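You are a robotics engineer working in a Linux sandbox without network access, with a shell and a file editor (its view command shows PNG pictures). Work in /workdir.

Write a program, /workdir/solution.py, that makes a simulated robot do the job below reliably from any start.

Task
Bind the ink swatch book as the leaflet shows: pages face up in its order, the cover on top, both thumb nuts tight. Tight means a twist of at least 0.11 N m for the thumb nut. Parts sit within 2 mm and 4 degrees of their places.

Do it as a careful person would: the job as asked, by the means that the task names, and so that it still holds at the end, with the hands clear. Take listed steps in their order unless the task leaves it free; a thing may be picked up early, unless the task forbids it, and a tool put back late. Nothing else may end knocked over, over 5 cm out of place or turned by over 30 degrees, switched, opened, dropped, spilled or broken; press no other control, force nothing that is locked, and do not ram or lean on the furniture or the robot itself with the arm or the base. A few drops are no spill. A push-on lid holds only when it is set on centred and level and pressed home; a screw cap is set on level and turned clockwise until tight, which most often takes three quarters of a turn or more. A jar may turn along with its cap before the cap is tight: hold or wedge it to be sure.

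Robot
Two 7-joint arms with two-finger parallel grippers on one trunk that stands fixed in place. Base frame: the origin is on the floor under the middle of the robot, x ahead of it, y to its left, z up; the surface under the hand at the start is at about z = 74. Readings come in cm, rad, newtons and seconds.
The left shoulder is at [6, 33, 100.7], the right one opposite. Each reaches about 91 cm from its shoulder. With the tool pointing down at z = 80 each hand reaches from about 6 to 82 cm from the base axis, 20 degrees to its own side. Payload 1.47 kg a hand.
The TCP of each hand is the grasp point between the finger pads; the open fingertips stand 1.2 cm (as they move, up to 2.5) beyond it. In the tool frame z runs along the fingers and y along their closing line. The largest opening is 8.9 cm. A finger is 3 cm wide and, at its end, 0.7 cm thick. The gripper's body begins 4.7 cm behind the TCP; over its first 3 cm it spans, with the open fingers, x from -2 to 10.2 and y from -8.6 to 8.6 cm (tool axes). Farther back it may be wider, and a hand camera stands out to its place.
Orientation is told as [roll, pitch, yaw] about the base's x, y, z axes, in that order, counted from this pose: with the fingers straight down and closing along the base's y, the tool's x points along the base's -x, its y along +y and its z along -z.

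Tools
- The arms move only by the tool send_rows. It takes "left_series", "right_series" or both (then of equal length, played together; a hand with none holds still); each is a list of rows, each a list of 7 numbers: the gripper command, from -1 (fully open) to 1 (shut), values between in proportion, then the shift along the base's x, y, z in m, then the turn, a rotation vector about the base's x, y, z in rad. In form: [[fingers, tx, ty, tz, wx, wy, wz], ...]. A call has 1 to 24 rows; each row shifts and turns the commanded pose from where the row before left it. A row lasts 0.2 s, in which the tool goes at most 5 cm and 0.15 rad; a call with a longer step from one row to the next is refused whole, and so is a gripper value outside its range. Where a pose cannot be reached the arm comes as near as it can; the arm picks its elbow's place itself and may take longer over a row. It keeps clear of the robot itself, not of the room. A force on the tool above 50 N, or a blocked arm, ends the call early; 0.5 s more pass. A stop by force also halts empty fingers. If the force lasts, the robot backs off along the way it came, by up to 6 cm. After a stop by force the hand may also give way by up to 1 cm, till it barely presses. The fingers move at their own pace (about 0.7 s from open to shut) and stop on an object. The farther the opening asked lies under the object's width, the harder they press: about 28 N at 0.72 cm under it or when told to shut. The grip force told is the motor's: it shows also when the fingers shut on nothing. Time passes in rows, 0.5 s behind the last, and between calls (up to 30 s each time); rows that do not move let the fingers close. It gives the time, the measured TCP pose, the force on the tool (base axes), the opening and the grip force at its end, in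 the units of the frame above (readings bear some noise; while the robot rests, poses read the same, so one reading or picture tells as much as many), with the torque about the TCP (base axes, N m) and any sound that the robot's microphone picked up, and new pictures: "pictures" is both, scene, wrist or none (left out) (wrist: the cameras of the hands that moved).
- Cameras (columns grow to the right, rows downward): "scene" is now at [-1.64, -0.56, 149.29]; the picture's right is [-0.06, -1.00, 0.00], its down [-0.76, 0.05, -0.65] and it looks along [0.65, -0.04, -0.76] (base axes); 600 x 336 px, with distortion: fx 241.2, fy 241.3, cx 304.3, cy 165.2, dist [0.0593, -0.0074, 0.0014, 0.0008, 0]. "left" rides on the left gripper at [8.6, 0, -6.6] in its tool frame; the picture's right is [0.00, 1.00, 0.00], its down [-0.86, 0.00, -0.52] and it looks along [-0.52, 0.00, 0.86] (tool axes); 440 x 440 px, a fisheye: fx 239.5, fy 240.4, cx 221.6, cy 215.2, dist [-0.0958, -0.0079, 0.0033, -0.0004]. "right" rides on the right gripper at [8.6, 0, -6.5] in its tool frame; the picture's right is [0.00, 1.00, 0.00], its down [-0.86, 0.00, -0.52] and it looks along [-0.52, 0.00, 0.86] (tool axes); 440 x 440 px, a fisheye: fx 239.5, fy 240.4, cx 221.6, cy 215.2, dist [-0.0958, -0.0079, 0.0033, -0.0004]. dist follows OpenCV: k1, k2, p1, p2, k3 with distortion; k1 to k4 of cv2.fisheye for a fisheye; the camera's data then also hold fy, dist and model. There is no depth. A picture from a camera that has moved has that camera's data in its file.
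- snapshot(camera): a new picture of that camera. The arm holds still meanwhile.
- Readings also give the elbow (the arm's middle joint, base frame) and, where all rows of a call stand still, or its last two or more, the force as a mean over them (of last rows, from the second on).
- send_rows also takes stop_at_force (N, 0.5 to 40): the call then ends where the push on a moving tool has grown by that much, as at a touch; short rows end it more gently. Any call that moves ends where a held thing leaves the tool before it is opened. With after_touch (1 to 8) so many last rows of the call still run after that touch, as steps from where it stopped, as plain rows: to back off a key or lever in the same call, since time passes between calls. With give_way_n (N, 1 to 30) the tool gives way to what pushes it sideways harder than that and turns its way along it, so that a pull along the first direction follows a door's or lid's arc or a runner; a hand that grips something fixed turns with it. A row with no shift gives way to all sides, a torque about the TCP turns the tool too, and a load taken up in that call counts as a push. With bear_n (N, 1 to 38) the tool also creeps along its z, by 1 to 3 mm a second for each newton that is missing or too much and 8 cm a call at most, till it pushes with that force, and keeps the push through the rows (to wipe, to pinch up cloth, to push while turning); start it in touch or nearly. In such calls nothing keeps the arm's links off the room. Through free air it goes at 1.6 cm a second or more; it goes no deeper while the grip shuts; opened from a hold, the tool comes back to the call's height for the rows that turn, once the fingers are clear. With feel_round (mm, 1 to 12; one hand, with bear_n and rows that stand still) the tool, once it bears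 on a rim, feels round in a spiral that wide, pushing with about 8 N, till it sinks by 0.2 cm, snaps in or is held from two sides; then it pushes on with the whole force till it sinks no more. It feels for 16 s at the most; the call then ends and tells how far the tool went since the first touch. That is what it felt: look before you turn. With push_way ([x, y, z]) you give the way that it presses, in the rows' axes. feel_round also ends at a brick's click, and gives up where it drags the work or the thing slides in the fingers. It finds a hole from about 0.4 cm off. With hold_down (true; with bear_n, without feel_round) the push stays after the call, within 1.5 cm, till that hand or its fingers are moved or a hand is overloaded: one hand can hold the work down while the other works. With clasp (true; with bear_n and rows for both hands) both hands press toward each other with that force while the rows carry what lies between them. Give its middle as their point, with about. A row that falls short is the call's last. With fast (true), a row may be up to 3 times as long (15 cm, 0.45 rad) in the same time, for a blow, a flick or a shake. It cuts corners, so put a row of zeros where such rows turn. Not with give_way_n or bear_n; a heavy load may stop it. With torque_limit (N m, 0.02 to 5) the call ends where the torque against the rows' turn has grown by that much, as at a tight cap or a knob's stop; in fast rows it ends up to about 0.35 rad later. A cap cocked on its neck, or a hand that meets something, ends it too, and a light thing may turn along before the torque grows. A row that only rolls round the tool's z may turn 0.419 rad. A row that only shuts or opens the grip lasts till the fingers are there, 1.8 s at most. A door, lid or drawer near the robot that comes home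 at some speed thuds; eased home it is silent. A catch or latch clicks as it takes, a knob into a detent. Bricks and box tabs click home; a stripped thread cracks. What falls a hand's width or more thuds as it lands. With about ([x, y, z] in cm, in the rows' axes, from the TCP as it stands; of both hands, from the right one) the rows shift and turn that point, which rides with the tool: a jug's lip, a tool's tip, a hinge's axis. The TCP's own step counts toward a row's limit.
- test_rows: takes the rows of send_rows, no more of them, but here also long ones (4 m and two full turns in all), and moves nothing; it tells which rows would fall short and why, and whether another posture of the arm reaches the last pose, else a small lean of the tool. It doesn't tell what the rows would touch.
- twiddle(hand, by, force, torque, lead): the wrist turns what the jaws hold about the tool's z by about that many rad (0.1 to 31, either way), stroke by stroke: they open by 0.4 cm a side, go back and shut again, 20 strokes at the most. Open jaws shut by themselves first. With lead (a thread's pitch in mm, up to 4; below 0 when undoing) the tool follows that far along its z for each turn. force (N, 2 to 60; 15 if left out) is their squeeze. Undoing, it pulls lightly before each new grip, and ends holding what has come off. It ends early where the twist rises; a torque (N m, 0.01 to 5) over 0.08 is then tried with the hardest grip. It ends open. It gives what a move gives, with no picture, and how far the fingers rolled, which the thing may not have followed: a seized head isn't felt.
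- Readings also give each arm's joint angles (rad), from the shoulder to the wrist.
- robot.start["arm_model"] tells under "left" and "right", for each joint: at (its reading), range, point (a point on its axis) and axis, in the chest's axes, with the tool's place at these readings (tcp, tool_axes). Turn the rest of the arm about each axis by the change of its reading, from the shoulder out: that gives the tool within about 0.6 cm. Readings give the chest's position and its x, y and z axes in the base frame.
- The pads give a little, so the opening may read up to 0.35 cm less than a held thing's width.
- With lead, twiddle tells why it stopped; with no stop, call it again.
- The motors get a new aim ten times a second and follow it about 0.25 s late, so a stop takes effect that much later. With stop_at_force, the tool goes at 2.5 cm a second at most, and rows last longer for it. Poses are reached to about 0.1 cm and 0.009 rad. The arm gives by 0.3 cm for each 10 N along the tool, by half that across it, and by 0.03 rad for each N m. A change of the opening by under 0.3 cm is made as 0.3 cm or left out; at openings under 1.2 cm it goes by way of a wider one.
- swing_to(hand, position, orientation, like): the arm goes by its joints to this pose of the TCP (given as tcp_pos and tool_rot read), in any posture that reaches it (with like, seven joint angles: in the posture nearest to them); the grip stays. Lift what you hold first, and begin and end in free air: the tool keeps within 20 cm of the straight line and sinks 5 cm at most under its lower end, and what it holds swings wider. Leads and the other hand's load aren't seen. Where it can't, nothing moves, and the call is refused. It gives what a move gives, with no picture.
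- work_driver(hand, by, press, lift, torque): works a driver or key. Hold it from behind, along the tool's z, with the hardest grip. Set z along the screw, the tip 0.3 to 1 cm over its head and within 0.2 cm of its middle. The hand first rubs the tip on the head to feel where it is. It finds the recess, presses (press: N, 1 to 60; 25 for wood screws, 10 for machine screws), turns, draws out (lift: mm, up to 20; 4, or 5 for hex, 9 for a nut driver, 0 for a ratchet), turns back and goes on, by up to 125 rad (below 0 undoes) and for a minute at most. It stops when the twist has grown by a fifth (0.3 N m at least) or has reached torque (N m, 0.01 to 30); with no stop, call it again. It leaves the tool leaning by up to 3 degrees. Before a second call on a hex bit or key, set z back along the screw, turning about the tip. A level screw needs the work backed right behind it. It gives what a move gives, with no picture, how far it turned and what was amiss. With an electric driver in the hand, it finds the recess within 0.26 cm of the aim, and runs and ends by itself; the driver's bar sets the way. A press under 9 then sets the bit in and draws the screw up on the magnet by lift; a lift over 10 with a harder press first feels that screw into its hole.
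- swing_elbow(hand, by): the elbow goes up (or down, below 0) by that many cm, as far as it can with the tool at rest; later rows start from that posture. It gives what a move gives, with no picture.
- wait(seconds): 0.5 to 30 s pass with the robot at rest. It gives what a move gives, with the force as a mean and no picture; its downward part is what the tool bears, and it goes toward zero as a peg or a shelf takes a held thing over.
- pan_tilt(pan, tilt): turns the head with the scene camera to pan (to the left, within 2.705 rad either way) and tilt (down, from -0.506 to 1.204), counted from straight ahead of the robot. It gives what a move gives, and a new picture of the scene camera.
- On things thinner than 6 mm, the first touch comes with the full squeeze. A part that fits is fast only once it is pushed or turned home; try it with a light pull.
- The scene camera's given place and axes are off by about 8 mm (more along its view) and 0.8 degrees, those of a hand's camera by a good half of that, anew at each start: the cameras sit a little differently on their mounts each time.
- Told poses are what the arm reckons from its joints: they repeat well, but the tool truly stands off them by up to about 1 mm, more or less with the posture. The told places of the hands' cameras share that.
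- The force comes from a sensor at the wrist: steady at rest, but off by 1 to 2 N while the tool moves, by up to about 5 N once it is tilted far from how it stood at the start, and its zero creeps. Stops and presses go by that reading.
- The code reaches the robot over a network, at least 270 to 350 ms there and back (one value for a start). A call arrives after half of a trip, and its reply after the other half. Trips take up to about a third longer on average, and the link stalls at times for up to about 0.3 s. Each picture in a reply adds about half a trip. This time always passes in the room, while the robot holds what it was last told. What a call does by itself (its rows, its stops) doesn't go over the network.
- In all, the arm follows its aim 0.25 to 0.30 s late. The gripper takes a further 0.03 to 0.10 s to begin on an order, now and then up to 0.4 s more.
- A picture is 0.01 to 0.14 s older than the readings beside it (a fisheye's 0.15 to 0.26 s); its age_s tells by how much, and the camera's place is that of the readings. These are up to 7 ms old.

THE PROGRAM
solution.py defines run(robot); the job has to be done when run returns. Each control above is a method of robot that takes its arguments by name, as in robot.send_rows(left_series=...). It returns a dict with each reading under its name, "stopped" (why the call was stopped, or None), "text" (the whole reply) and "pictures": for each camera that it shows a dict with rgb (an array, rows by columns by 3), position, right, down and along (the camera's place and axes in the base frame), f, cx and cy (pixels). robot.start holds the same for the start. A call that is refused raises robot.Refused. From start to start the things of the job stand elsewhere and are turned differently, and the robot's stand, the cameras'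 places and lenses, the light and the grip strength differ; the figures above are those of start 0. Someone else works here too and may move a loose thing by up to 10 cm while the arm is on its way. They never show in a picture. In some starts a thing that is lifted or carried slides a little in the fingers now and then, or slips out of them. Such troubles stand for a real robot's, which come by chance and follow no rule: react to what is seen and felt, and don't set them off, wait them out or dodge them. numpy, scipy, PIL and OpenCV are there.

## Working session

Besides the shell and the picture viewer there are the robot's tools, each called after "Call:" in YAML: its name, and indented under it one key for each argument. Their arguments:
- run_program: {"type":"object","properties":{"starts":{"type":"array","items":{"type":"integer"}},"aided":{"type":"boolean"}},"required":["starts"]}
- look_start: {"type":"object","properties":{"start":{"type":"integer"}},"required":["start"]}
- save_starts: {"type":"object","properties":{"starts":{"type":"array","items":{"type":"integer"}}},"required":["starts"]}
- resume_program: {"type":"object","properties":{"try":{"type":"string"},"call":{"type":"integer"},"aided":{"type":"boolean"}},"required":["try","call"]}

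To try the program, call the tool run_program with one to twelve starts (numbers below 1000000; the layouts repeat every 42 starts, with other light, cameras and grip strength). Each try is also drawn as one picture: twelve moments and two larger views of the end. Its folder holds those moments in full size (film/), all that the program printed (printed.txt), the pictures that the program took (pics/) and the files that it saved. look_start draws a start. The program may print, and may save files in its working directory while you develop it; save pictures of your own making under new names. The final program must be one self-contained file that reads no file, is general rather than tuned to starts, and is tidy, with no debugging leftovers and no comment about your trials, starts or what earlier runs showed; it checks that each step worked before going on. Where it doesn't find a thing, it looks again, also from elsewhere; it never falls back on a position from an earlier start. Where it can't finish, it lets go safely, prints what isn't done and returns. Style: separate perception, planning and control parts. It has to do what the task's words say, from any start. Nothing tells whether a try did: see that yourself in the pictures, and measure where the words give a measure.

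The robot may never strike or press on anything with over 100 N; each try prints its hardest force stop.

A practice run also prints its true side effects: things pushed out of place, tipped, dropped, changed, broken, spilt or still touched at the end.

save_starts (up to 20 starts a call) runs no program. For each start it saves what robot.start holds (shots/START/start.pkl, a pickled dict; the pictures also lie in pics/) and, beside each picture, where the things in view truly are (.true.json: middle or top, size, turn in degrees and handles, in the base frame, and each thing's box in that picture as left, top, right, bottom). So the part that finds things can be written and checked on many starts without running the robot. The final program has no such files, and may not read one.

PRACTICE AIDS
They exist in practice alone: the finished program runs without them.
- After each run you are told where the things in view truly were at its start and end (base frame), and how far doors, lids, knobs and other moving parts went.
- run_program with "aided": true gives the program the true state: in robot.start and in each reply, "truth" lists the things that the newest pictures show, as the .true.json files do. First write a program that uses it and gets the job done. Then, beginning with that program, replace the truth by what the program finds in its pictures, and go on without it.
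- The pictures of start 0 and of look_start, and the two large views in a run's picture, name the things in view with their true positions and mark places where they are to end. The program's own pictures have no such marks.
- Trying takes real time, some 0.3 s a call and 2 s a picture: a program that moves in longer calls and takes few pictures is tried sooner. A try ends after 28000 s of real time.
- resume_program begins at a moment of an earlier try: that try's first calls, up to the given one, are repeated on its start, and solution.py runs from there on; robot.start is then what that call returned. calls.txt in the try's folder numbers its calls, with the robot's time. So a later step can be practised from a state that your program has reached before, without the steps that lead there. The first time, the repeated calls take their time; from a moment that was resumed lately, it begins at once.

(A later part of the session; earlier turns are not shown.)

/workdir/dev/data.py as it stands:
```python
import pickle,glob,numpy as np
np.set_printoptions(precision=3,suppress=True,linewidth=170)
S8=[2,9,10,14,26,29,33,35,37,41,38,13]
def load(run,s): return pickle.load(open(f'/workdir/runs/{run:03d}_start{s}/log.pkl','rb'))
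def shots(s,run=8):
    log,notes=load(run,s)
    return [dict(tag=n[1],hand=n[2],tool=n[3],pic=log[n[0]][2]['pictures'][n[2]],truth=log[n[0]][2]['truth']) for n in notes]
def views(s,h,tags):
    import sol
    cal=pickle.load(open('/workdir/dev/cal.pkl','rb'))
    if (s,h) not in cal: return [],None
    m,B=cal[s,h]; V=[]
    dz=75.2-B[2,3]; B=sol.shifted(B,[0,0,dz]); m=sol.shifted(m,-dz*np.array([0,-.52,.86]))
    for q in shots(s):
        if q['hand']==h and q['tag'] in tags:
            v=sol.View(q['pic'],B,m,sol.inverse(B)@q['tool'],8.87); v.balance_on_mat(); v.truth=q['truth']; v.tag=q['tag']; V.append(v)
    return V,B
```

View /workdir/runs/034_start305/film.png

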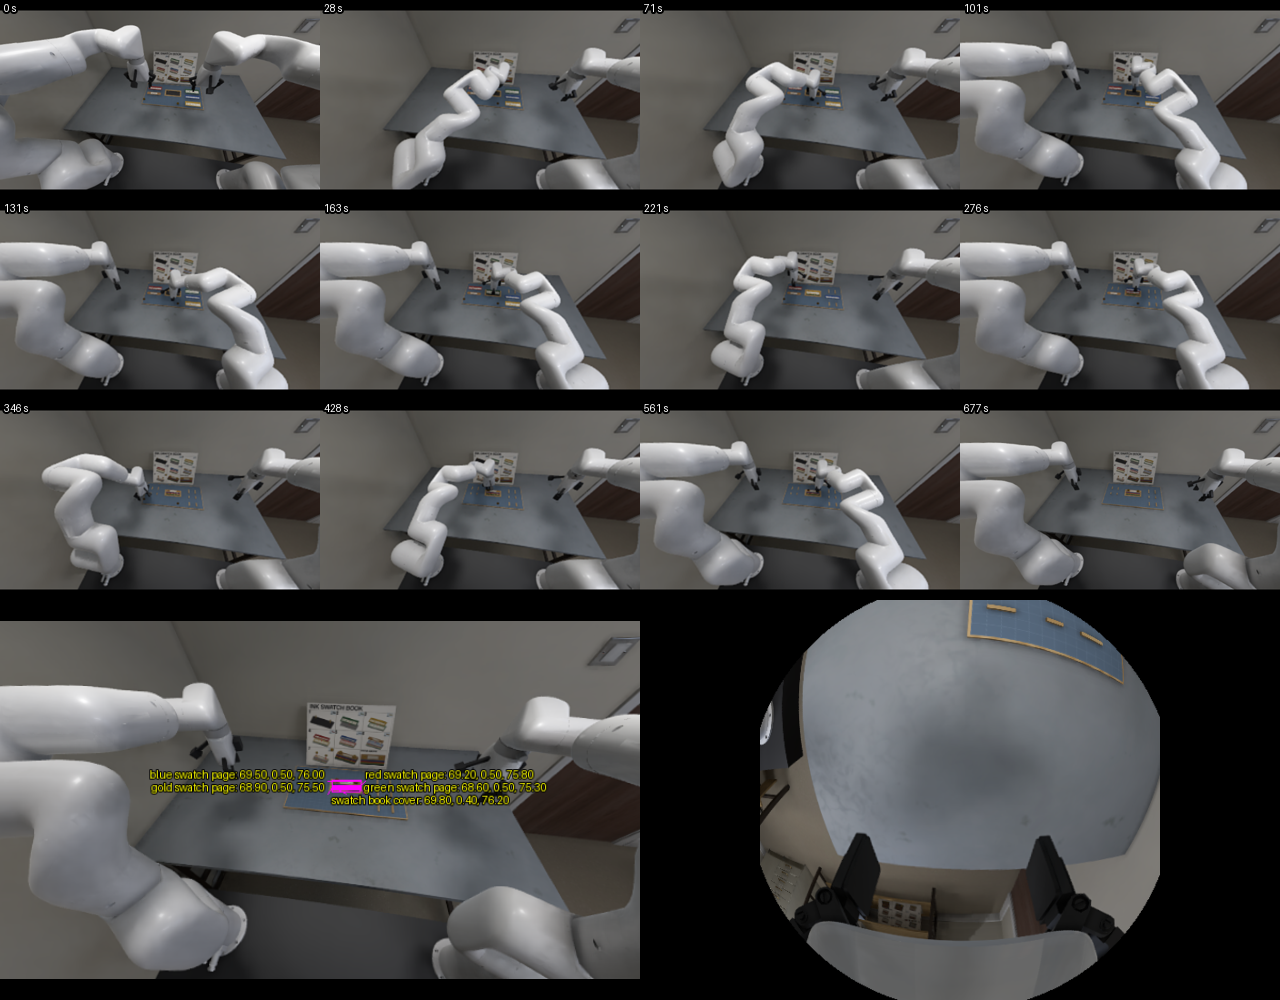

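```bash
cd /workdir; ls runs/034_start305/pics | grep png | tail -8; tail -12 runs/034_start305/calls.txt | cut -c1-250; echo; ls runs/034_start306/pics | grep png | tail -60 | tr '\n' ' '; wc -l runs/034_start306/calls.txt; cat dev/show.py
```

```text
308_left.png
313_right.png
315_right.png
317_right.png
321_right.png
328_right.png
334_right.png
401_right.png
346 659.7 s send_rows
347 660.7 s send_rows
348 661.8 s send_rows
349 662.8 s send_rows
350 663.9 s send_rows
351 664.9 s send_rows
352 666.7 s send_rows
353 668.6 s send_rows
354 670.2 s send_rows
355 670.5 s snapshot
356 672.2 s send_rows
357 676.8 s send_rows

418_right.png 420_right.png 422_right.png 427_right.png 433_right.png 435_right.png 437_right.png 441_right.png 448_right.png 450_right.png 452_right.png 456_right.png 462_right.png 464_right.png 466_right.png 471_right.png 477_right.png 479_right.png 481_right.png 485_right.png 492_right.png 494_right.png 496_right.png 500_right.png 506_right.png 508_right.png 510_right.png 515_right.png 521_right.png 523_right.png 525_right.png 529_right.png 535_right.png 537_right.png 540_right.png 544_right.png 550_right.png 552_right.png 554_right.png 558_right.png 564_right.png 567_right.png 569_right.png 573_right.png 579_right.png 581_right.png 583_right.png 587_right.png 594_right.png 596_right.png 598_right.png 602_right.png 608_right.png 610_right.png 612_right.png 616_right.png 623_right.png 625_right.png 627_right.png 631_right.png 580 runs/034_start306/calls.txt
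import sys
from data import *; from mont import mont
from sol import *
def getviews(run,s):
    log,notes=load(run,s); V={}
    for n in notes:
        if n[1]!='look': continue
        V[n[0]]=n
    return log,V
def view(log,n):
    v=View(log[n[0]][2]['pictures'][n[2]],*n[3:7]); v.balance_on_mat(); v.board=n[3]; v.truth=log[n[0]][2].get('truth'); return v
if __name__=='__main__':
    run,s=int(sys.argv[1]),int(sys.argv[2]); log,V=getviews(run,s); ims=[]
    for c in sys.argv[3].split(','):
        k=max(k for k in V if k<=int(c)); v=view(log,V[k]); im=(v.rgb*1.3).clip(0,255).astype(np.uint8).copy()
        cv2.putText(im,str(k),(5,20),0,.7,(255,255,0),2); ims.append(im)
    mont(ims,3,sc=float(sys.argv[4]) if len(sys.argv)>4 else 1)
```

```bash
cd /workdir; cat dev/src/f_job.py
```

```text
# =============================================================================
# The job
# =============================================================================

ATTEMPTS = 16
# How far under a thing's width the fingers are sent.
SHEET_SQUEEZE, TIP_SQUEEZE, NUT_SQUEEZE, SPIN_SQUEEZE = 0.45, 0.34, 0.75, 0.5
LEAST_TWIST, AMPLE_TWIST = 0.125, 0.205  # N m, both with a margin over the 0.11 that counts as tight


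class Bench:
    """Both arms and what they know of the table."""

    def __init__(self, robot):
        self.robot = robot
        self.arms = {name: Arm(robot, name) for name in ("left", "right")}
        self.at_work = set(self.arms)
        self.layout = Layout()
        self.order = None

    @property
    def reaches(self):
        return {name: arm.reach for name, arm in self.arms.items()}

    def use(self, hand):
        """One arm, with the other out of its way."""
        for other in self.at_work - {hand}:
            self.arms[other].park(self.layout)
        self.at_work = {hand}
        return self.arms[hand]

    def hands_near(self, place):
        return sorted(self.arms, key=lambda hand: np.linalg.norm(self.arms[hand].reach.shoulder - place))

    def look_from(self, arm, place, wrist, lean=0.0):
        """A picture with the tool as near a place as may be; a wrist angle above 0 turns the camera inward."""
        place = np.asarray(place, float)
        arm.travel(pose_of(place, tool_axes(arm.reach.yaw_for(place, -arm.side * wrist), lean)), self.layout)
        return arm.look()

    def recover(self, trouble):
        """Frees the hands after a step has failed."""
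        trace("TROUBLE", trouble)  # dev
        for arm in (self.arms[hand] for hand in self.at_work):
            if arm.grip < arm.opening - 0.15:
                self.let_down(arm)
            arm.follow([shifted(arm.target, 4 * Z)], pace=1)
            if isinstance(trouble, Stuck):
                arm.unwind()
            arm.set_fingers(FULL_OPENING)

    def let_down(self, arm):
        """Lowers what a hand holds till it rests on something, and lets go."""
        arm.lower(shifted(arm.target, -max(0.0, self.layout.headroom(arm.target, arm.opening) - 0.1) * Z), 4)
        arm.set_fingers(arm.opening + 1)

    def set_aside(self, arm, load):
        """Puts what a hand holds down on the mat, to be taken afresh."""
        arm.travel(plan_setting_aside(arm.target, load, arm.reach, self.layout), self.layout)
        self.let_down(arm)

    def persist(self, step, *arguments):
        """Repeats a step till it gives a result."""
        reason = "it would not go"
        self.layout.mishaps = 0
        for _ in range(ATTEMPTS):
            try:
                result = step(*arguments)
                if result:
                    return result
            except (Trouble, ValueError, cv2.error) as trouble:  # the last two: a picture with too little to fit
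                reason = trouble
                self.layout.mishaps += 1
                with suppress(Trouble):
                    self.recover(trouble)
        raise Trouble(reason)

    def withdraw(self):
        for arm in self.arms.values():
            arm.park(self.layout)
            arm.set_fingers(FULL_OPENING)
        return True

    # ---- Getting to know the table

    def get_bearings(self):
        self.persist(self.find_board)
        for hand in self.arms:
            self.persist(self.calibrate_camera, hand)
            self.order = self.order or self.persist(self.read_order)
            self.survey([hand])
            self.persist(self.feel_height, hand)

    def find_board(self):
        """Finds the binding frame from high above, from one place after another."""
        for arm in self.arms.values():
            arm.swing_home()
        for (x, y), arm in product(((48, 24), (58, 14), (42, 12), (58, 36)), self.arms.values()):
            arm.move(inverse(arm.board) @ pose_of((x, y * arm.side, 100), tool_axes(0.4 * arm.side)))
            frame = find_frame([arm.look()], (30, 45), 1.5)
            if frame is not None:
                board = arm.board @ levelled(frame, 0.0)
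                for each in self.arms.values():
                    each.board = board
                return True
        raise Trouble("the binding board is not in sight")

    def calibrate_camera(self, hand):
        arm = self.use(hand)
        stances = ((2.3, 0), (1.2, -0.35), (1.2, 0.5), (0, 0), (-1.2, 0.3), (-2.0, 0))
        arm.mount, board = calibrate([self.look_from(arm, (0, 0, 8), wrist, lean) for wrist, lean in stances])
        arm.board = arm.board @ board
        trace("calibrated", hand, arm.board[:3, 3], yaw_of(arm.board), arm.mount[:3, 3])  # dev
        return True

    def feel_height(self, hand):
        """Corrects the heights that a camera tells by a light touch on the mat."""
        arm = self.use(hand)
        arm.set_fingers(2.0)
        touches = (pinch(spot, tool_axes(arm.reach.yaw_for(spot, -1.2 * arm.side)), arm.opening)
                   for spot in self.layout.free_spots(Rect(0, 6.0, 6.0), -4 * X))
        touch = next((pose for pose in touches if arm.reach.slack(pose) > 1), None)
        if touch is None:
            raise Trouble("there is no bare mat to touch")
        arm.travel(touch, self.layout)
        if arm.lower(shifted(touch, 0.7 * Z), 4, pace=0.5) or not arm.lower(shifted(touch, -0.8 * Z), 3, pace=0.07):
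            raise Trouble("the mat is not at the height that the pictures tell")
        error = pose_of((arm.tool[2, 3] - touch[2, 3]) * Z)
        camera = inverse(arm.board) @ camera_pose(self.robot.snapshot(camera=hand)["pictures"][hand])
        arm.board, arm.mount = arm.board @ error, inverse(camera) @ error @ camera @ arm.mount
        trace("felt", hand, error[2, 3], arm.board[2, 3], arm.read("ft_force"))  # dev
        arm.rise(3)
        arm.set_fingers(FULL_OPENING)
        return True

    def overviews(self, hand):
        arm = self.use(hand)
        arm.set_fingers(FULL_OPENING)
        return [self.look_from(arm, (x, y * arm.side, 15), wrist, 0.25)
                for x, y, wrist in ((0, 5, 0.6), (2, 20, 0.8), (-10, 20, 1.2), (-14, 4, 0.6))]

    def survey(self, hands):
        """Notes the loose sheets and nuts on these hands' sides of the table."""
        for hand in hands:
            views, layout = self.overviews(hand), self.layout
            side = self.arms[hand].side
            for sheet in (sheet for sheet in PAGES + [COVER] if sheet not in layout.bound):
                pose = find_sheet(views, sheet, (BOARD.x, 15 * side, RISER_Z), (26, 26), layout.drawings())
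                if pose is not None and (pose[1, 3] * side > -3 or sheet not in layout.sheets):
                    self.note_sheet(sheet, pose)
            seen = [place for place in spot_nuts(views, layout.not_nuts()) if place[1] * side > -3]
            layout.nuts = seen + [place for place in layout.nuts if place[1] * side < 0
                                  and all(np.linalg.norm(place - other) > 2 for other in seen)]
            trace("survey", hand, {s.name: p[:3, 3] for s, p in layout.sheets.items()}, layout.nuts)  # dev

    def note_sheet(self, sheet, pose):
        pose = self.layout.sheets[sheet] = settled_sheet(pose)
        if abs(pose[2, 3] - RISER_Z - SHEET_THICKNESS) < 0.5 and outside(FRAME, pose[:3, 3]) > 3:
            self.layout.risers.setdefault(sheet, levelled(pose, RISER_Z))
        return pose

    def read_order(self):
        """The pages from the bottom up, as the leaflet shows them."""
        for (y, lean), hand in product(((0, -0.6), (-10, -0.6), (-18, -0.5), (6, -0.4)), self.arms):
            reading = read_leaflet(self.look_from(self.use(hand), (-4, y, 19), 2.4, lean))
            if reading:
                order, self.layout.leaflet = reading
                return order
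        raise Trouble("the leaflet cannot be read")


class SheetWork:
    """Puts one sheet onto the posts."""

    def __init__(self, bench, sheet):
        self.bench, self.layout, self.sheet = bench, bench.layout, sheet
        self.width = sheet.outline.depth  # between the fingers
        self.place = self.layout.place_of(sheet)

    def attempt(self):
        """Brings the sheet one move nearer to its place; tells whether it is there."""
        pose = self.locate()
        if not self.threaded(pose):
            move = plan_sheet_move(self.sheet, pose, self.bench.reaches, self.layout.without(self.sheet))
            trace("plan", self.sheet.name, move.hand, move.cost, pose[:3, 3], pose[2, :2], move.hold[:3, 3], move.hold[:3, 2], move.goal[:3, 3])  # dev
            arm, self.width = self.bench.use(move.hand), span(self.sheet, move.hold)
            pose = self.lay(arm, self.pick(arm, pose, move.hold), move.goal)
        if self.threaded(pose) and not self.seated(pose):
            self.press_down()
        elif self.threaded(pose):
            del self.layout.sheets[self.sheet]
            self.layout.bound.append(self.sheet)
        return self.sheet in self.layout.bound

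    def threaded(self, pose):
        holes = carry(pose, holes_of(self.sheet))
        misses = (holes - list(POSTS.values()))[:, :2]
        return np.linalg.norm(misses, axis=1).max() < 0.22 and holes[:, 2].max() < POST_TIP_Z - 0.1

    def seated(self, pose):
        return np.all(carry(pose, holes_of(self.sheet))[:, 2] < self.place[2, 3] + 0.45)

    def sighting(self, view, guess):
        """The sheet's pose as a close picture shows it against the binding frame, or None."""
        pose = track_sheet([view], self.sheet, guess)
        if pose is None or outside(FRAME, pose[:3, 3]) > 0:
            return pose
        error = sighting_error(view, [(pose, grown(self.sheet.outline, 0.2))])
        trace("sighting", (inverse(error) @ pose)[:3, 3], difference(inverse(error) @ pose, guess), error[:3, 3])  # dev
        return inverse(error) @ pose

    def locate(self):
        """The sheet's pose from close by; if it has gone from where it was, the table is searched."""
        if self.sheet not in self.layout.sheets or self.layout.mishaps % 4 == 3:
            self.bench.survey(self.bench.arms)
        last = self.layout.sheets.pop(self.sheet, None)
        if last is not None:
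            arm = self.bench.use(self.bench.hands_near(last[:3, 3])[0])
            arm.set_fingers(FULL_OPENING)
            view = self.bench.look_from(arm, (*last[:2, 3], 10), -0.4)
            for height in (min(last[2, 3], 1.0), MAT_Z, 1.6):
                pose = find_sheet([view], self.sheet, (*last[:2, 3], height), (13, 13), self.layout.drawings())
                if pose is not None:
                    pose = track_sheet([view, self.bench.look_from(arm, (*pose[:2, 3], 8), 1.4)], self.sheet, pose)
                if pose is not None:
                    return self.note(pose)
        raise Trouble(f"the {self.sheet.name} sheet is not in sight")

    def note(self, pose):
        noted = self.bench.note_sheet(self.sheet, pose)
        return pose if self.threaded(pose) else noted

    def pick(self, arm, pose, hold):
        """Takes the sheet by its long edges; gives the tool's pose in the sheet's axes."""
        arm.travel(pose @ hold, self.layout)
        arm.set_fingers(self.width + SHEET_PLAY)
        arm.move(shifted(pose @ hold, 2 * Z))
        latest = self.sighting(arm.look(), pose)
        if latest is None or np.any(gap(latest, pose) > (0.7, 0.2)):
            raise Trouble(f"the {self.sheet.name} sheet has moved")
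        tool = self.note(pose @ levelled(inverse(pose) @ latest, 0.0)) @ hold
        arm.move(shifted(tool, 1.3 * Z))
        touched = arm.lower(tool, 5)
        if touched and arm.tool[2, 3] > tool[2, 3] + 0.2:
            raise Trouble("the fingers met something on the way down")
        if self.layout.without(self.sheet).headroom(tool, self.width + SHEET_PLAY) < 0.45:
            self.pinch_up(arm)
        else:
            arm.take(self.width, SHEET_SQUEEZE)
        return hold @ inverse(tool) @ arm.tool

    def pinch_up(self, arm):
        """Feels for the surface under a sheet and closes in gently, lest the fingertips ride up on it."""
        arm.lower(shifted(arm.target, -0.75 * Z), 3, pace=0.07)
        arm.follow([shifted(arm.target, (tip_depth(self.width) - tip_depth(arm.opening) - 0.1) * Z)])
        for play in (TIP_SQUEEZE, 0):
            arm.set_fingers(self.width + play)
        arm.take(self.width, TIP_SQUEEZE)

    def held(self, arm, hold):
        """The pose of the sheet in the fingers."""
        pose = self.sighting(arm.look(), arm.tool @ inverse(hold)) if arm.holds(self.width) else None
        if pose is None:
            raise Trouble(f"the {self.sheet.name} sheet has slipped")
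        return pose

    def lay(self, arm, hold, goal):
        """Carries the sheet to a pose, lets go and gives the pose that it is then seen in."""
        del self.layout.sheets[self.sheet]
        try:
            arm.rise(1.5, pace=0.8)
            arm.travel(goal @ hold, self.layout)
            if self.threaded(goal):
                hold = self.thread(arm, hold)
        except Trouble as trouble:
            if arm.holds(self.width) and not isinstance(trouble, Stuck):
                self.bench.set_aside(arm, self.sheet.outline)
            raise
        else:
            down = goal @ hold
            arm.lower(shifted(down, max(0.0, 0.1 - self.layout.headroom(down, self.width)) * Z), 6)
        finally:
            self.layout.sheets[self.sheet] = levelled(arm.tool @ inverse(hold), RISER_Z)
        arm.set_fingers(self.sheet.outline.depth + SHEET_PLAY)
        arm.rise(3, pace=1)
        arm.set_fingers(FULL_OPENING)
        pose = self.sighting(arm.look(), levelled(goal, goal[2, 3]))
        if pose is None:
            raise Trouble(f"the {self.sheet.name} sheet is not where it was laid")
        return self.note(pose)

    def thread(self, arm, hold):
        """Lines the sheet up over the posts and lowers it onto their tips; gives the hold as it then is."""
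        over = levelled(self.place, POST_TIP_Z + 0.6)
        arm.move(shifted(over @ hold, 0.5 * Z))
        for _ in range(8):
            hold, former = inverse(flattened(self.held(arm, hold))) @ arm.tool, hold
            if tilt_of(hold @ pose_of(axes=TOOL_DOWN)) > 0.55 or arm.reach.slack(over @ hold) < -0.4:
                break
            arm.move(over @ hold, pace=0.5)
            if np.any(gap(hold, former) > (0.5, 0.1)):
                continue
            arm.lower(levelled(self.place, POST_TIP_Z - 0.5) @ hold, 4, pace=0.12)
            if self.threaded(self.held(arm, hold)):
                return hold
            arm.move(over @ hold, pace=0.5)
        raise Trouble(f"the {self.sheet.name} sheet does not go onto the posts")

    def press_down(self):
        """Pushes a sheet that hangs on the posts down between them."""
        arm = self.bench.use(self.bench.hands_near(POST_X * X)[0])
        spot = np.array([POST_X, 0, self.place[2, 3]])
        push = pinch(spot, tool_axes(arm.reach.yaw_for(spot, 0), min(0.6, turning_lean(POST_X * X, arm.reach))), 2.0)
        arm.travel(push, self.layout)
        arm.set_fingers(2.0)
        arm.lower(shifted(push, -0.3 * Z), 4, pace=0.15)
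        arm.rise(3)


class NutWork:
    """Puts a thumb nut onto one post and tightens it."""

    def __init__(self, bench, name):
        self.bench, self.layout, self.name = bench, bench.layout, name
        self.post = POSTS[name]
        self.seat = len(self.layout.bound) * SHEET_THICKNESS + NUT_FOOT
        self.height = THREAD_TOP_Z + NUT_FOOT  # of the nut's middle
        self.hand = min(bench.hands_near(self.post), key=lambda hand: turning_lean(self.post, bench.reaches[hand]))
        self.layout.nuts.sort(key=lambda place: -place[1] * self.post[1])

    def attempt(self):
        """Brings a nut one step nearer to being tight on the post; tells whether it is."""
        if self.name not in self.layout.capped:
            self.fetch()
        return self.name in self.layout.capped and self.screw_down()

    def locate(self):
        """The pose of a loose nut from close by; it is no longer listed in the layout."""
        if not self.layout.nuts:
            self.bench.survey(self.bench.arms)
        if not self.layout.nuts:
            raise Trouble("no loose nut is in sight")
        place = self.layout.nuts.pop(0)
        arm = self.bench.use(self.bench.hands_near(place)[0])
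        arm.set_fingers(FULL_OPENING)
        sightings = []
        for _ in range(7):
            view = self.bench.look_from(arm, (*place[:2], 4.6), (-1.6, 0.2, 2.0)[len(sightings)])
            spots = [spot for spot in spot_nuts([view], self.layout.not_nuts()) if np.linalg.norm(spot - place) < 13
                     and all(np.linalg.norm(spot - other) > 2 for other in self.layout.nuts)]
            if not spots:
                break
            spot = min(spots, key=lambda spot: np.linalg.norm(spot - place))
            place, sightings = (place, sightings + [(view, spot)]) if np.linalg.norm(spot - place) < 3 else (spot, [])
            if len(sightings) == 3:
                pose = measure_nut(*zip(*sightings))
                if pose is not None:
                    trace("nut", pose[:3, 3], pose[:3, 2])  # dev
                    return settled_nut(pose, self.layout)
                place, sightings = spot, []
        raise Trouble("a nut is not where it was seen")

    def fetch(self):
        """Sets a nut on the post, or else stands it upright where it can be taken there."""
        nut, reaches = self.locate(), self.bench.reaches
        for name, post in POSTS.items():
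            if np.linalg.norm((nut[:3, 3] - post)[:2]) < 0.6 and abs(nut[2, 2]) > 0.9:
                return self.layout.capped.append(name)
        hands = self.bench.hands_near(nut[:3, 3])
        for hand in (hands[0], self.hand):
            grasp = plan_nut_to_post(nut, self.post, reaches[hand], self.layout)
            if grasp:
                _, lean, tool = grasp
                return self.carry(self.bench.use(hand), nut, tool, self.set_on_post, lean)
        for hand in hands:
            righting = plan_righting(nut, reaches[hand], self.layout)
            if righting:
                _, tool, lean = righting
                goal = plan_staging(nut, tool, lean, hand, reaches, self.layout)
                trace("stage", hand, tool[:3, 2], reaches[hand].wrist(tool), carry(inverse(tool), nut[:3, 3]), lean, goal[:3, 3])  # dev
                return self.carry(self.bench.use(hand), nut, tool, self.set_on_mat, goal)
        raise Trouble("a nut lies where the fingers cannot take it")

    def carry(self, arm, nut, tool, put, *how):
        """Takes the nut and puts it somewhere; unless that is the post, notes where it is left."""
        try:
            put(arm, self.pick(arm, nut, tool), *how)
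        except Trouble as trouble:
            if arm.holds(2 * NUT_RADIUS) and not isinstance(trouble, Stuck):
                self.bench.set_aside(arm, NUT_OUTLINE)
            raise
        finally:
            if self.name not in self.layout.capped:
                self.layout.nuts.insert(0, carry(arm.tool, 2 * Z) * [1, 1, 0])

    def pick(self, arm, nut, tool):
        """Takes and lifts the nut; gives its middle in tool axes."""
        arm.travel(tool, self.layout)
        arm.set_fingers(NUT_OPENING)
        arm.move(shifted(tool, 2.2 * Z))
        seen = track_nut(arm.look(), nut, (1, 1, abs(nut[2, 2]) < 0.99))
        if seen is None or np.linalg.norm((seen - nut[:3, 3])[:2]) > 0.6:
            raise Trouble("the nut has moved")
        if arm.lower(tool, 4) and arm.tool[2, 3] > tool[2, 3] + 0.3:
            raise Trouble("the fingers met something on the way down")
        arm.take(2 * NUT_RADIUS, NUT_SQUEEZE)
        held = carry(inverse(arm.tool), nut[:3, 3]) * [1, 0, 1]
        arm.rise(2, pace=0.8)
        return held

    def set_on_mat(self, arm, _, goal):
        arm.travel(goal, self.layout)
        arm.move(shifted(goal, 1.2 * Z), pace=1.5)
        arm.lower(goal, 4, pace=0.15)
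        arm.set_fingers(NUT_OPENING)
        arm.rise(3, pace=1)
        arm.travel(arm.reach.tool_at(arm.reach.coordinates(arm.target) * [1, 1, 1, 0, 0, 1]), self.layout)
        if arm.wrist_folded:
            arm.unwind()

    def set_on_post(self, arm, held, lean):
        """Presses the held nut over the post's tip, feeling for it if need be."""
        yaws = stroke_yaws(self.post, lean, arm.reach)
        axes = tool_axes(yaws[max(0, len(yaws) // 2 - 12)], lean)
        over = pose_of(self.post + (POST_TIP_Z + NUT_FOOT + 0.3) * Z - axes @ held, axes)
        arm.travel(over, self.layout)
        arm.move(shifted(over, 0.35 * Z), pace=0.5)
        arm.move(shifted(over, -self.offset_in_fingers(arm, held)))
        arm.bear_down(5)
        trace("borne", carry(arm.tool, held), arm.read("ft_force"))  # dev
        self.height = THREAD_TOP_Z + NUT_FOOT
        if carry(arm.tool, held)[2] > self.height + 0.05:
            arm.bear_down(8, feel_round=3)
        trace("set on", [], carry(arm.tool, held), arm.read("ft_force"))  # dev
        arm.set_fingers(NUT_OPENING)  # before any lifting, since the book would come along
        self.layout.capped.append(self.name)
        self.hand = arm.name if lean == 0 else self.hand

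    def offset_in_fingers(self, arm, held):
        """How far the held nut is from where the arm has it; a picture tells that best across its line of sight."""
        view, expected = arm.look(), carry(arm.tool, held)
        seen = track_nut(view, pose_of(expected), (1, 1, 0))
        if seen is None or np.linalg.norm(seen - expected) > 0.22 or not arm.holds(2 * NUT_RADIUS):
            raise Trouble("the nut has slipped")
        seen = carry(inverse(sighting_error(view, self.layout.book())), seen)
        axes = arm.tool[:3, :3]
        return axes @ ((seen - expected) @ axes * [0.3, 0.9, 0])

    @staticmethod
    def lead(angle):
        return angle * THREAD_PITCH / (2 * np.pi)

    def screw_down(self):
        """Runs the nut down the post stroke by stroke and tightens it; tells whether it is tight on the cover."""
        arm = self.bench.use(self.hand)
        lean = turning_lean(self.post, arm.reach)
        yaws = stroke_yaws(self.post, lean, arm.reach)
        quick = dict(spin=0.41) if lean == 0 else {}
        every = 4 if lean == 0 else 1

        def stroke():
            return [nut_hold(self.post + (self.height - self.lead(yaws[0] - yaw)) * Z, yaw, lean, bite=0.2)
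                    for yaw in yaws]

        arm.travel(stroke()[0], self.layout)
        self.height = np.clip(self.seen_height(arm), self.seat, self.height)
        arm.set_fingers(NUT_OPENING)
        if arm.lower(stroke()[0], 4):
            raise Trouble("the fingers met something on the way down")
        for _ in range(int(1.2 / self.lead(yaws[0] - yaws[-1]))):
            arm.take(2 * NUT_RADIUS, SPIN_SQUEEZE)
            stiff = arm.follow(stroke()[every::every], torque_limit=0.09, **quick)
            turned = self.wind_back(arm, stroke(), every, **quick)
            self.height = max(self.seat, self.height - self.lead(turned))
            arm.move(stroke()[0])
            if stiff or self.height == self.seat:
                if self.tighten(arm, stroke()):
                    arm.set_fingers(NUT_OPENING)
                    arm.rise(2.5, pace=0.8)
                    return min(self.height, self.seen_height(arm)) < self.seat + 0.3
                self.wind_back(arm, stroke(), every, **quick)
        raise Trouble("the nut does not come tight")

    @staticmethod
    def reached(arm, stroke):
        """The number of the pose in a stroke that the hand has come to."""
        return int(np.argmin([gap(pose, arm.target)[1] for pose in stroke]))

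    def wind_back(self, arm, stroke, every, **options):
        """Opens the fingers and turns them back to the start of a stroke; gives the angle."""
        arm.set_fingers(NUT_OPENING)
        last = self.reached(arm, stroke)
        arm.move(stroke[last])
        arm.move(*stroke[last::-every], stroke[0], **options)
        return last * gap(stroke[0], stroke[1])[1]

    def tighten(self, arm, stroke):
        """Turns the nut with the hardest grip, in the end step by step; tells whether it bore enough twist."""
        arm.rest()
        zero = arm.twist
        arm.take(2 * NUT_RADIUS, 2 * NUT_RADIUS)
        if not arm.follow(stroke[1:-10], torque_limit=0.11):
            return False
        twists = [0.0, 0.0]
        for pose in stroke[self.reached(arm, stroke) + 1:][:28]:
            arm.follow([pose])
            twists = sorted(twists + [arm.twist - zero])[-2:]
            trace("twist", arm.twist - zero, arm.read("gripper_force"))  # dev
            if min(twists) > AMPLE_TWIST:
                break
        return min(twists) > LEAST_TWIST

    def seen_height(self, arm):
        """How high the nut on the post is in a picture from where the hand is."""
        arm.set_fingers(FULL_OPENING)
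        seen = track_nut(arm.look(), pose_of(self.post + self.height * Z), (0, 0, 1))
        if seen is None:
            self.layout.capped.remove(self.name)
            self.layout.nuts.insert(0, self.post)
            raise Trouble("the nut is not on its post")
        return seen[2]


def run(robot):
    bench = Bench(robot)
    undone = [f"the {sheet.name} sheet is not on the posts" for sheet in PAGES + [COVER]]
    undone += [f"the {name} nut is not tight" for name in POSTS]
    try:
        bench.get_bearings()
        for sheet in bench.order + [COVER]:
            bench.persist(SheetWork(bench, sheet).attempt)
            undone.remove(f"the {sheet.name} sheet is not on the posts")
        checkpoint(bench)  # dev
        for name in POSTS:
            bench.persist(NutWork(bench, name).attempt)
            undone.remove(f"the {name} nut is not tight")
    except Trouble as trouble:
        print(f"Stopped, as {trouble}. Not done: {'; '.join(undone)}.")
    with suppress(Trouble):
        bench.persist(bench.withdraw)
```

```bash
cd /workdir; cat dev/src/a_head.py dev/src/c_nut.py dev/src/e_arm.py
```

```text
"""Binds the ink swatch book: pages and cover onto the posts, then both thumb nuts tight.

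Lengths are in cm and angles in rad. Poses are 4 x 4 matrices in board axes unless said otherwise.
The file has five parts: known shapes, perception, planning, control and the job.
"""
from collections import namedtuple
from contextlib import suppress
from copy import copy
from functools import lru_cache
from itertools import permutations, product

import cv2
import numpy as np
from scipy.ndimage import gaussian_filter1d
from scipy.optimize import least_squares
from scipy.spatial.transform import Rotation


# =============================================================================
# Known shapes and geometry
# =============================================================================

Rect = namedtuple("Rect", "x depth length")  # middle along x, size along x, size along y
Sheet = namedtuple("Sheet", "name outline label")

# Board axes: the origin is the middle of the top of the wooden frame round the
# binding plate, x points to the book's spine. A sheet's axes lie likewise on its top.
FRAME = Rect(0, 8.2, 15.7)
POCKET = Rect(0, 5.8, 13.3)
BOARD = Rect(-1.95, 28.0, 54.0)
MAT = Rect(-1.95, 27.2, 53.2)
TABLE_Z, BOARD_Z, MAT_Z, RISER_Z, POST_TIP_Z = -1.2, -0.45, -0.3, 0.5, 2.1
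RISER_Y, RISER_WIDTH = 3.0, 0.8  # a sheet lies on two such bars at first
POST_X, POST_Y = 1.55, 4.6
POSTS = {"left": np.array([POST_X, POST_Y, 0]), "right": np.array([POST_X, -POST_Y, 0])}

# Leaflet axes: the origin is the middle of its foot, x runs up its face.
LEAFLET = Rect(15.5, 31.0, 42.0)
LEAFLET_SLOPE = 1.05
STRIPES_AT, STRIPE_WIDTH = np.array([3.0, -13.3, 0]), 0.6

SHEET_THICKNESS, HOLE_INSET, HOLE_RADIUS = 0.23, 1.3, 0.28
PAGES = [Sheet(name, Rect(0, depth, 13.2), Rect(-0.6, depth - 2.4, 12.0))
         for name, depth in (("green", 5.4), ("gold", 4.8), ("red", 4.2), ("blue", 3.6))]
COVER = Sheet("cover", Rect(0, 3.0, 13.2), Rect(0, 1.8, 6.0))

# Nut axes: the origin is the middle of its head, z points away from its collar.
NUT_RADIUS, NUT_HEAD, COLLAR_RADIUS, NUT_FOOT = 1.025, 0.8, 0.7, 0.7
NUT_OUTLINE = Rect(0, 2 * NUT_RADIUS, 2 * NUT_RADIUS)
THREAD_TOP_Z, THREAD_PITCH = 1.7, 0.09

# Colours once a picture has been balanced on the mat.
COLOURS = {
    "mat": (62, 82, 105), "table": (92, 105, 116), "wood": (122, 113, 86), "plate": (37, 40, 43),
    "paper": (159, 174, 181), "green": (50, 82, 65), "gold": (140, 126, 62), "red": (103, 42, 44),
    "blue": (48, 73, 129), "cover": (113, 98, 72),
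}

TABLE_GUESS = 74.0
FULL_OPENING, FINGER_WIDTH = 8.87, 3.0
X, Y, Z = np.eye(3)
SIDES = np.array([1, -1])
TOOL_DOWN = np.diag([-1.0, 1.0, -1.0])


class Trouble(Exception):
    """A step did not work out."""


class Stuck(Trouble):
    """An arm did not get where it was sent."""


def rotation(vector):
    return Rotation.from_rotvec(vector).as_matrix()


def rotation_vector(matrix):
    return Rotation.from_matrix(matrix).as_rotvec()


def pose_of(position=(0, 0, 0), axes=np.eye(3)):
    pose = np.eye(4)
    pose[:3, :3], pose[:3, 3] = axes, position
    return pose


def nudge(six):
    """The pose made of a shift and a rotation vector."""
    return pose_of(six[:3], rotation(six[3:]))


def shifted(pose, shift):
    return pose_of(shift) @ pose


def inverse(pose):
    return np.linalg.inv(pose)


def carry(pose, points):
    """Points given in the axes of a pose, in the axes that the pose is given in."""
    return np.asarray(points, float) @ pose[:3, :3].T + pose[:3, 3]


def unit(vectors):
    return vectors / (np.linalg.norm(vectors, axis=-1, keepdims=True) + 1e-12)


def bearing(vector):
    return np.arctan2(vector[1], vector[0])


def yaw_of(pose):
    return bearing(pose[:3, 0])


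def tilt_of(pose):
    return np.arccos(np.clip(pose[2, 2], -1, 1))


def difference(a, b):
    """The shift and the turn that lead from pose b to pose a."""
    return a[:3, 3] - b[:3, 3], rotation_vector(a[:3, :3] @ b[:3, :3].T)


def gap(a, b):
    """Distance and angle between two poses."""
    return np.linalg.norm(difference(a, b), axis=1)


def grown(rect, margin):
    return Rect(rect.x, rect.depth + 2 * margin, rect.length + 2 * margin)


def outside(rect, points):
    """How far points lie outside a rectangle (below 0: inside)."""
    return np.maximum(np.abs(points[..., 0] - rect.x) - rect.depth / 2, np.abs(points[..., 1]) - rect.length / 2)


def lattice(xs, ys, z=0.0):
    x, y = np.meshgrid(xs, ys, indexing="ij")
    return np.stack([x, y, np.full_like(x, z, dtype=float)], -1)


def circle(count):
    angles = np.arange(count) * 2 * np.pi / count
    return np.stack([np.cos(angles), np.sin(angles), 0 * angles], -1)


def holes_of(sheet):
    return np.array([[sheet.outline.depth / 2 - HOLE_INSET, y, 0] for y in (POST_Y, -POST_Y)])


def tool_axes(yaw, lean=0.0, roll=0.0):
    """The tool pointing down, leant about its closing line (camera up) and rolled across that."""
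    return rotation(yaw * Z) @ rotation(roll * X) @ rotation(lean * Y) @ TOOL_DOWN


def tip_depth(opening):
    """How far the fingertips stand beyond the TCP; they swing on 5.5 cm links."""
    return np.sqrt(5.5 ** 2 - (opening / 2 - 0.9) ** 2) - 3.0


def gripper_boxes(opening):
    """Corners of boxes round the fingers and the body, in tool axes."""
    half, tip = opening / 2, tip_depth(opening)
    finger = [((-1.0, 1.0), (half, half + 0.7), (tip - 2.0, tip)),
              ((-1.6, 1.6), (half, half + 0.7), (tip - 4.5, tip - 1.2)),
              ((-1.2, 1.2), (half, half + 1.4), (tip - 4.5, tip - 1.7)),
              ((-1.8, 1.8), (half, half + 2.2), (tip - 7.0, tip - 3.6)),
              ((-1.5, 1.5), (half, half + 4.4), (tip - 7.0, tip - 5.0))]
    boxes = [np.array(list(product(*box))) * [1, side, 1] for box in finger for side in (1, -1)]
    return boxes + [np.array(list(product((-2, 3.8), np.linspace(-5.5, 5.5, 9), (-6.0, -4.5))))]


@lru_cache(maxsize=64)
def hand_points(opening):
    """Points on the fingers, the body, the camera and the wrist, in tool axes."""
    half, tip = opening / 2, tip_depth(opening)
    sections = [(1.5, 0.7, 0.0), (1.5, 0.7, 1.2), (1.5, 1.4, 1.9), (1.8, 2.2, 3.6), (1.8, 4.4, 5.0)]
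    fingers = [lattice(np.linspace(-wide, wide, 5), side * (half + np.linspace(0, thick, 3)), tip - back)
               for wide, thick, back in sections for side in (1, -1)]
    body = [lattice(np.linspace(-2, 4, 4), np.linspace(-6, 6, 7), -4.5),
            lattice(np.linspace(4, 11, 5), np.linspace(-2.5, 2.5, 3), -4.5),
            lattice([12.0], [-2.5, 2.5], -8.0)]
    wrist = [6 * circle(8) - back * Z for back in (9, 15, 21, 28)]
    return np.concatenate([part.reshape(-1, 3) for part in fingers + body + wrist])


# ---- Thumb nuts

def brassiness(view, rgb):
    """From 0 to 1, how much pixels look like brass: yellower than wood or card, or glaring in all but blue."""
    redness, blueness, _ = np.moveaxis(tint(rgb), -1, 0)
    red, green, blue = np.moveaxis(rgb / view.gain, -1, 0)
    glare = (red > 240) & (green > 232) & (blue < green - 16)
    return np.maximum(np.clip((-0.33 - blueness) / 0.2, 0, 1) * (redness < 0.6), glare)


def spot_nuts(views, screens):
    """Rough places of the nuts that the pictures show, each from the nearest picture."""
    steps = np.arange(-11, 12) * SurfaceMap.CELL
    radii = np.linalg.norm(lattice(steps, steps), axis=-1)
    disc, ring = radii < 0.9, np.abs(radii - 2.3) < 0.4
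    sightings = []
    for view in views:
        surface = SurfaceMap([view], (BOARD.x, 0, 0), (32, 45), screens)
        share = cv2.filter2D(brassiness(view, surface.rgb) * surface.seen, -1, disc / disc.sum() - ring / ring.sum())
        count, labels = cv2.connectedComponents((share > 0.55).astype(np.uint8))
        blobs = (surface.points[labels == k] for k in range(1, count))
        sightings += [(np.linalg.norm(blob.mean(0) - view.pose[:3, 3]), blob.mean(0))
                      for blob in blobs if len(blob) > 8 and np.ptp(blob, axis=0).max() < 4]
    places = []
    for _, place in sorted(sightings, key=lambda sighting: sighting[0]):
        if all(np.linalg.norm(place - other) > 2 for other in places):
            places.append(place)
    return places


class NutPatch:
    """The part of a picture round a nut, to compare with the silhouette of a pose."""

    HEAD = np.concatenate([NUT_RADIUS * circle(16) + side * NUT_HEAD / 2 * Z for side in (1, -1)])
    COLLAR = np.concatenate([COLLAR_RADIUS * circle(12) - depth * Z for depth in (0, NUT_FOOT)])
    FACES = ((1, NUT_HEAD / 2), (-1, NUT_FOOT))
    RIM_LOSS = 0.7  # pixels of the rim that blur into the background

    def __init__(self, view, place, radius):
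        half = int(radius * view.focal[0] / np.linalg.norm(place - view.pose[:3, 3]))
        steps = np.arange(-half, half + 1.0, 1.5)
        pixels = lattice(steps, steps)[..., :2] + view.project(place)
        rgb, seen = view.at(pixels)
        brass = brassiness(view, rgb) * seen
        solid = cv2.morphologyEx(brass, cv2.MORPH_CLOSE, cv2.getStructuringElement(cv2.MORPH_ELLIPSE, (11, 11)))
        brightness = rgb[..., 0] / (np.median(rgb[..., 0][brass > 0.5]) if np.any(brass > 0.5) else 255)
        dark = np.clip((0.8 - brightness) / 0.5, 0, 1) * (cv2.erode(solid, np.ones((5, 5))) > 0.5)
        self.view, self.pixels = view, pixels[seen].astype(np.float32)
        self.brass, self.dark = np.maximum(brass, dark)[seen], dark[seen]

    def covered(self, points):
        hull = cv2.convexHull(self.view.project(points).astype(np.float32))[:, 0]
        normals = unit(np.roll(hull, -1, 0) - hull)[:, ::-1] * np.float32([1, -1])
        distance = (normals @ self.pixels.T - np.sum(normals * hull, 1)[:, None]).max(0)
        return np.clip(0.5 - (distance + self.RIM_LOSS) / 3, 0, 1)

    def silhouette(self, pose):
        return np.maximum(self.covered(carry(pose, self.HEAD)), self.covered(carry(pose, self.COLLAR)))

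    def shows(self, pose):
        body = self.silhouette(pose)
        return body @ self.brass > max(60, 0.75 * body.sum())

    def misses(self, pose):
        eye = unit(carry(inverse(pose), self.view.pose[:3, 3]))
        side, height = self.FACES[int(eye[2] < 0)]
        bore = self.covered(carry(pose, HOLE_RADIUS * circle(10) + side * height * Z)) * min(1, 2 * abs(eye[2]))
        return np.concatenate([self.silhouette(pose) - self.brass, bore - self.dark])


def fit_nut(patches, guess, leeway):
    """Refines a nut's pose; gives it and the mismatch as a share of the brass in sight."""
    def misses(trial):
        pose = guess @ nudge((trial - 1) * leeway)
        return np.concatenate([patch.misses(pose) for patch in patches] + [2 * (trial - 1)])

    result = least_squares(misses, np.ones(6), diff_step=0.01, max_nfev=12, ftol=1e-3)
    return guess @ nudge((result.x - 1) * leeway), 2 * result.cost / max(sum(p.brass.sum() for p in patches), 1)


def nut_patches(views, place, radius):
    return [patch for patch in (NutPatch(view, place, radius) for view in views) if patch.brass.sum() > 60]


def triangulate(views, spots):
    """The point nearest to the lines of sight from each camera to its spot."""
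    eyes = np.array([view.pose[:3, 3] for view in views])
    across = [np.eye(3) - np.outer(ray, ray) for ray in unit(spots - eyes)]
    return np.linalg.solve(sum(across), sum(part @ eye for part, eye in zip(across, eyes)))


def measure_nut(views, spots):
    """The pose of the nut that close pictures show at these spots, however it lies; or None."""
    place = triangulate(views, spots)
    patches = nut_patches(views, place, 2.6)
    if len(patches) < 2:
        return None
    place = fit_nut(patches, pose_of(place), np.array([1, 1, 1, 0, 0, 0]))[0][:3, 3]
    patches = nut_patches(views, place, 1.7)
    if len(patches) < 2:
        return None
    tips = [0 * X, np.pi * X] + [angle * axis for angle in (0.8, 1.6) for axis in circle(6)] + list(2.4 * circle(3))
    leeway = np.array([1, 1, 1, 1, 1, 0])
    fits = [fit_nut(patches, pose_of(place, rotation(tip)), leeway) for tip in tips]
    pose, mismatch = min(fits, key=lambda fit: fit[1])
    return pose if mismatch < 0.35 else None


def track_nut(view, guess, leeway):
    """Where a nut is that can only have shifted from a guess, this freely along its axes; or None."""
    patch = NutPatch(view, guess[:3, 3], 1.9)
    pose, _ = fit_nut([patch], guess, np.r_[leeway, 0, 0, 0])
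    trace("track_nut", pose[:3, 3] - guess[:3, 3], _, patch.silhouette(pose) @ patch.brass / max(1, patch.silhouette(pose).sum()))  # dev
    return pose[:3, 3] if patch.shows(pose) else None


# =============================================================================
# Control
# =============================================================================

STILL = (np.zeros(3), np.zeros(3))


class Arm:
    """One arm with its gripper and camera. Each arm has its own estimate of where the board is."""

    HOME_POSTURE = [0.2, 0.3, 0, 1.7, 0, 1.1, -2.55]

    def __init__(self, robot, name):
        self.robot, self.name = robot, name
        self.side = 1 if name == "left" else -1
        self.reading = robot.start
        self.board, self.mount = pose_of((60, 0, TABLE_GUESS - TABLE_Z)), np.eye(4)
        self.grip, self.aim = FULL_OPENING, self.measured

    def read(self, key):
        return np.asarray(self.reading[f"{self.name}_{key}"])

    @property
    def measured(self):
        """The tool's pose in the base frame."""
        return pose_of(self.read("tcp_pos"), Rotation.from_euler("xyz", self.read("tool_rot")).as_matrix() @ TOOL_DOWN)

    @property
    def tool(self):
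        return inverse(self.board) @ self.measured

    @property
    def target(self):
        return inverse(self.board) @ self.aim

    @property
    def opening(self):
        return float(self.read("opening"))

    @property
    def twist(self):
        return float(self.read("wrist_torque")[2])

    @property
    def wrist_folded(self):
        return self.read("joint angles")[5] < 0.2 or abs(self.read("joint angles")[4]) > 1.6

    @property
    def reach(self):
        return Reach(carry(inverse(self.board), (6, 33 * self.side, 100.7)))

    def track_aim(self, gain=1.0):
        """Rows count from the commanded pose, which is not told: it is estimated from where the tool arrives."""
        shift, turn = difference(self.measured, self.aim)
        self.aim = pose_of(self.aim[:3, 3] + gain * shift, rotation(gain * turn) @ self.aim[:3, :3])

    def call(self, control, **arguments):
        try:
            self.reading = getattr(self.robot, control)(**arguments)
        except self.robot.Refused as refusal:
            self.track_aim()
            raise Stuck(f"the {self.name} arm refused to move") from refusal

    def send(self, steps, **options):
        """Plays steps (shift and turn in the base frame); gives the reason if they were stopped."""
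        fingers = float(np.clip(1 - 2 * self.grip / FULL_OPENING, -1, 1))
        rows = [[fingers, *map(float, shift / 100), *map(float, turn)] for shift, turn in steps]
        for first in range(0, len(rows), 24):
            self.call("send_rows", **{f"{self.name}_series": rows[first:first + 24]}, **options)
            if self.reading["stopped"]:
                trace("stopped", self.name, self.reading["stopped"][30:62], self.reading["stopped"][-22:], self.tool[:3, 3], self.read("ft_force"))  # dev
                self.track_aim()
                return self.reading["stopped"]
        return None

    def follow(self, poses, pace=4.0, spin=0.14, **options):
        """Moves through poses, by at most `pace` and `spin` a row; gives the reason if it was stopped."""
        steps = []
        for pose in poses:
            shift, turn = difference(self.board @ pose, self.aim)
            count = int(np.ceil(max(np.linalg.norm(shift) / pace, np.linalg.norm(turn) / spin, 0.1)))
            steps += [(shift / count, turn / count)] * count
            self.aim = self.board @ pose
        return self.send(steps, **options)

    def move(self, *poses, **options):
        """Moves through free air and comes to rest."""
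        stopped = self.follow(poses + poses[-1:], **options)
        if stopped and "left the tool" in stopped:
            raise Trouble("a part has slipped from the fingers")
        if stopped or np.any(gap(self.measured, self.aim) > (0.7, 0.06)):
            trace("short", self.name, gap(self.measured, self.aim), self.read("joint angles"), self.target[:3, 3], [l for l in self.reading["text"].split("\n") if "reach" in l])  # dev
            self.track_aim()
            raise Stuck(f"the {self.name} hand did not arrive")
        self.track_aim(0.4)

    def rise(self, height, **options):
        self.move(shifted(self.target, height * Z), **options)

    def lower(self, pose, force, pace=0.25):
        """Moves slowly to a pose; tells whether it met something on the way."""
        return self.follow([pose], pace=pace, stop_at_force=force) is not None

    def bear_down(self, force, **options):
        """Sinks till the tool presses on something with this force."""
        self.send([STILL] * 10, bear_n=force, push_way=[0, 0, -1], **options)
        self.track_aim()

    def travel(self, goal, layout):
        """Rises to free air and goes to the free air nearest to a pose."""
        self.move(*route(self.target, goal, max(self.grip, self.opening), self.reach, layout))

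    def set_fingers(self, width):
        if width != self.grip:
            self.grip = width
            self.send([STILL] * 2)

    def take(self, width, squeeze):
        """Shuts the fingers on a thing of this width and checks that it is there."""
        self.set_fingers(width - squeeze)
        trace("take", self.name, width, self.opening, self.read("gripper_force"), self.read("ft_force"))  # dev
        if not self.holds(width):
            raise Trouble("the fingers missed")

    def holds(self, width):
        return self.read("gripper_force") > 2 and abs(self.opening - width) < 0.45

    def rest(self):
        self.call("wait", seconds=0.5)

    def look(self):
        picture = self.robot.snapshot(camera=self.name)["pictures"][self.name]
        view = View(picture, self.board, self.mount, self.tool, self.opening)
        view.balance_on_mat()
        self.robot.note("look", self.name, self.board, self.mount, self.tool, self.opening)  # dev
        return view

    def swing_home(self):
        """Goes high over the arm's own side of the table, with the elbow up and the wrist unwound."""
        self.call("swing_to", hand=self.name, position=[48, 24 * self.side, 100],
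                  orientation=[0, 0, 0.4 * self.side], like=self.HOME_POSTURE)
        self.track_aim()

    def unwind(self):
        """Goes up from the table and home, to get out of an awkward posture."""
        self.follow([shifted(self.target, 8 * Z + 4 * self.reach.inward(self.target[:3, 3]))], pace=2)
        self.swing_home()

    def park(self, layout):
        """Goes out of the other hand's way."""
        place = carry(inverse(self.board), (52, 42 * self.side, 97))
        self.travel(self.reach.tool_at(np.r_[place, 0, 0, self.reach.wrist(self.target).clip(-2, 2)]), layout)
```

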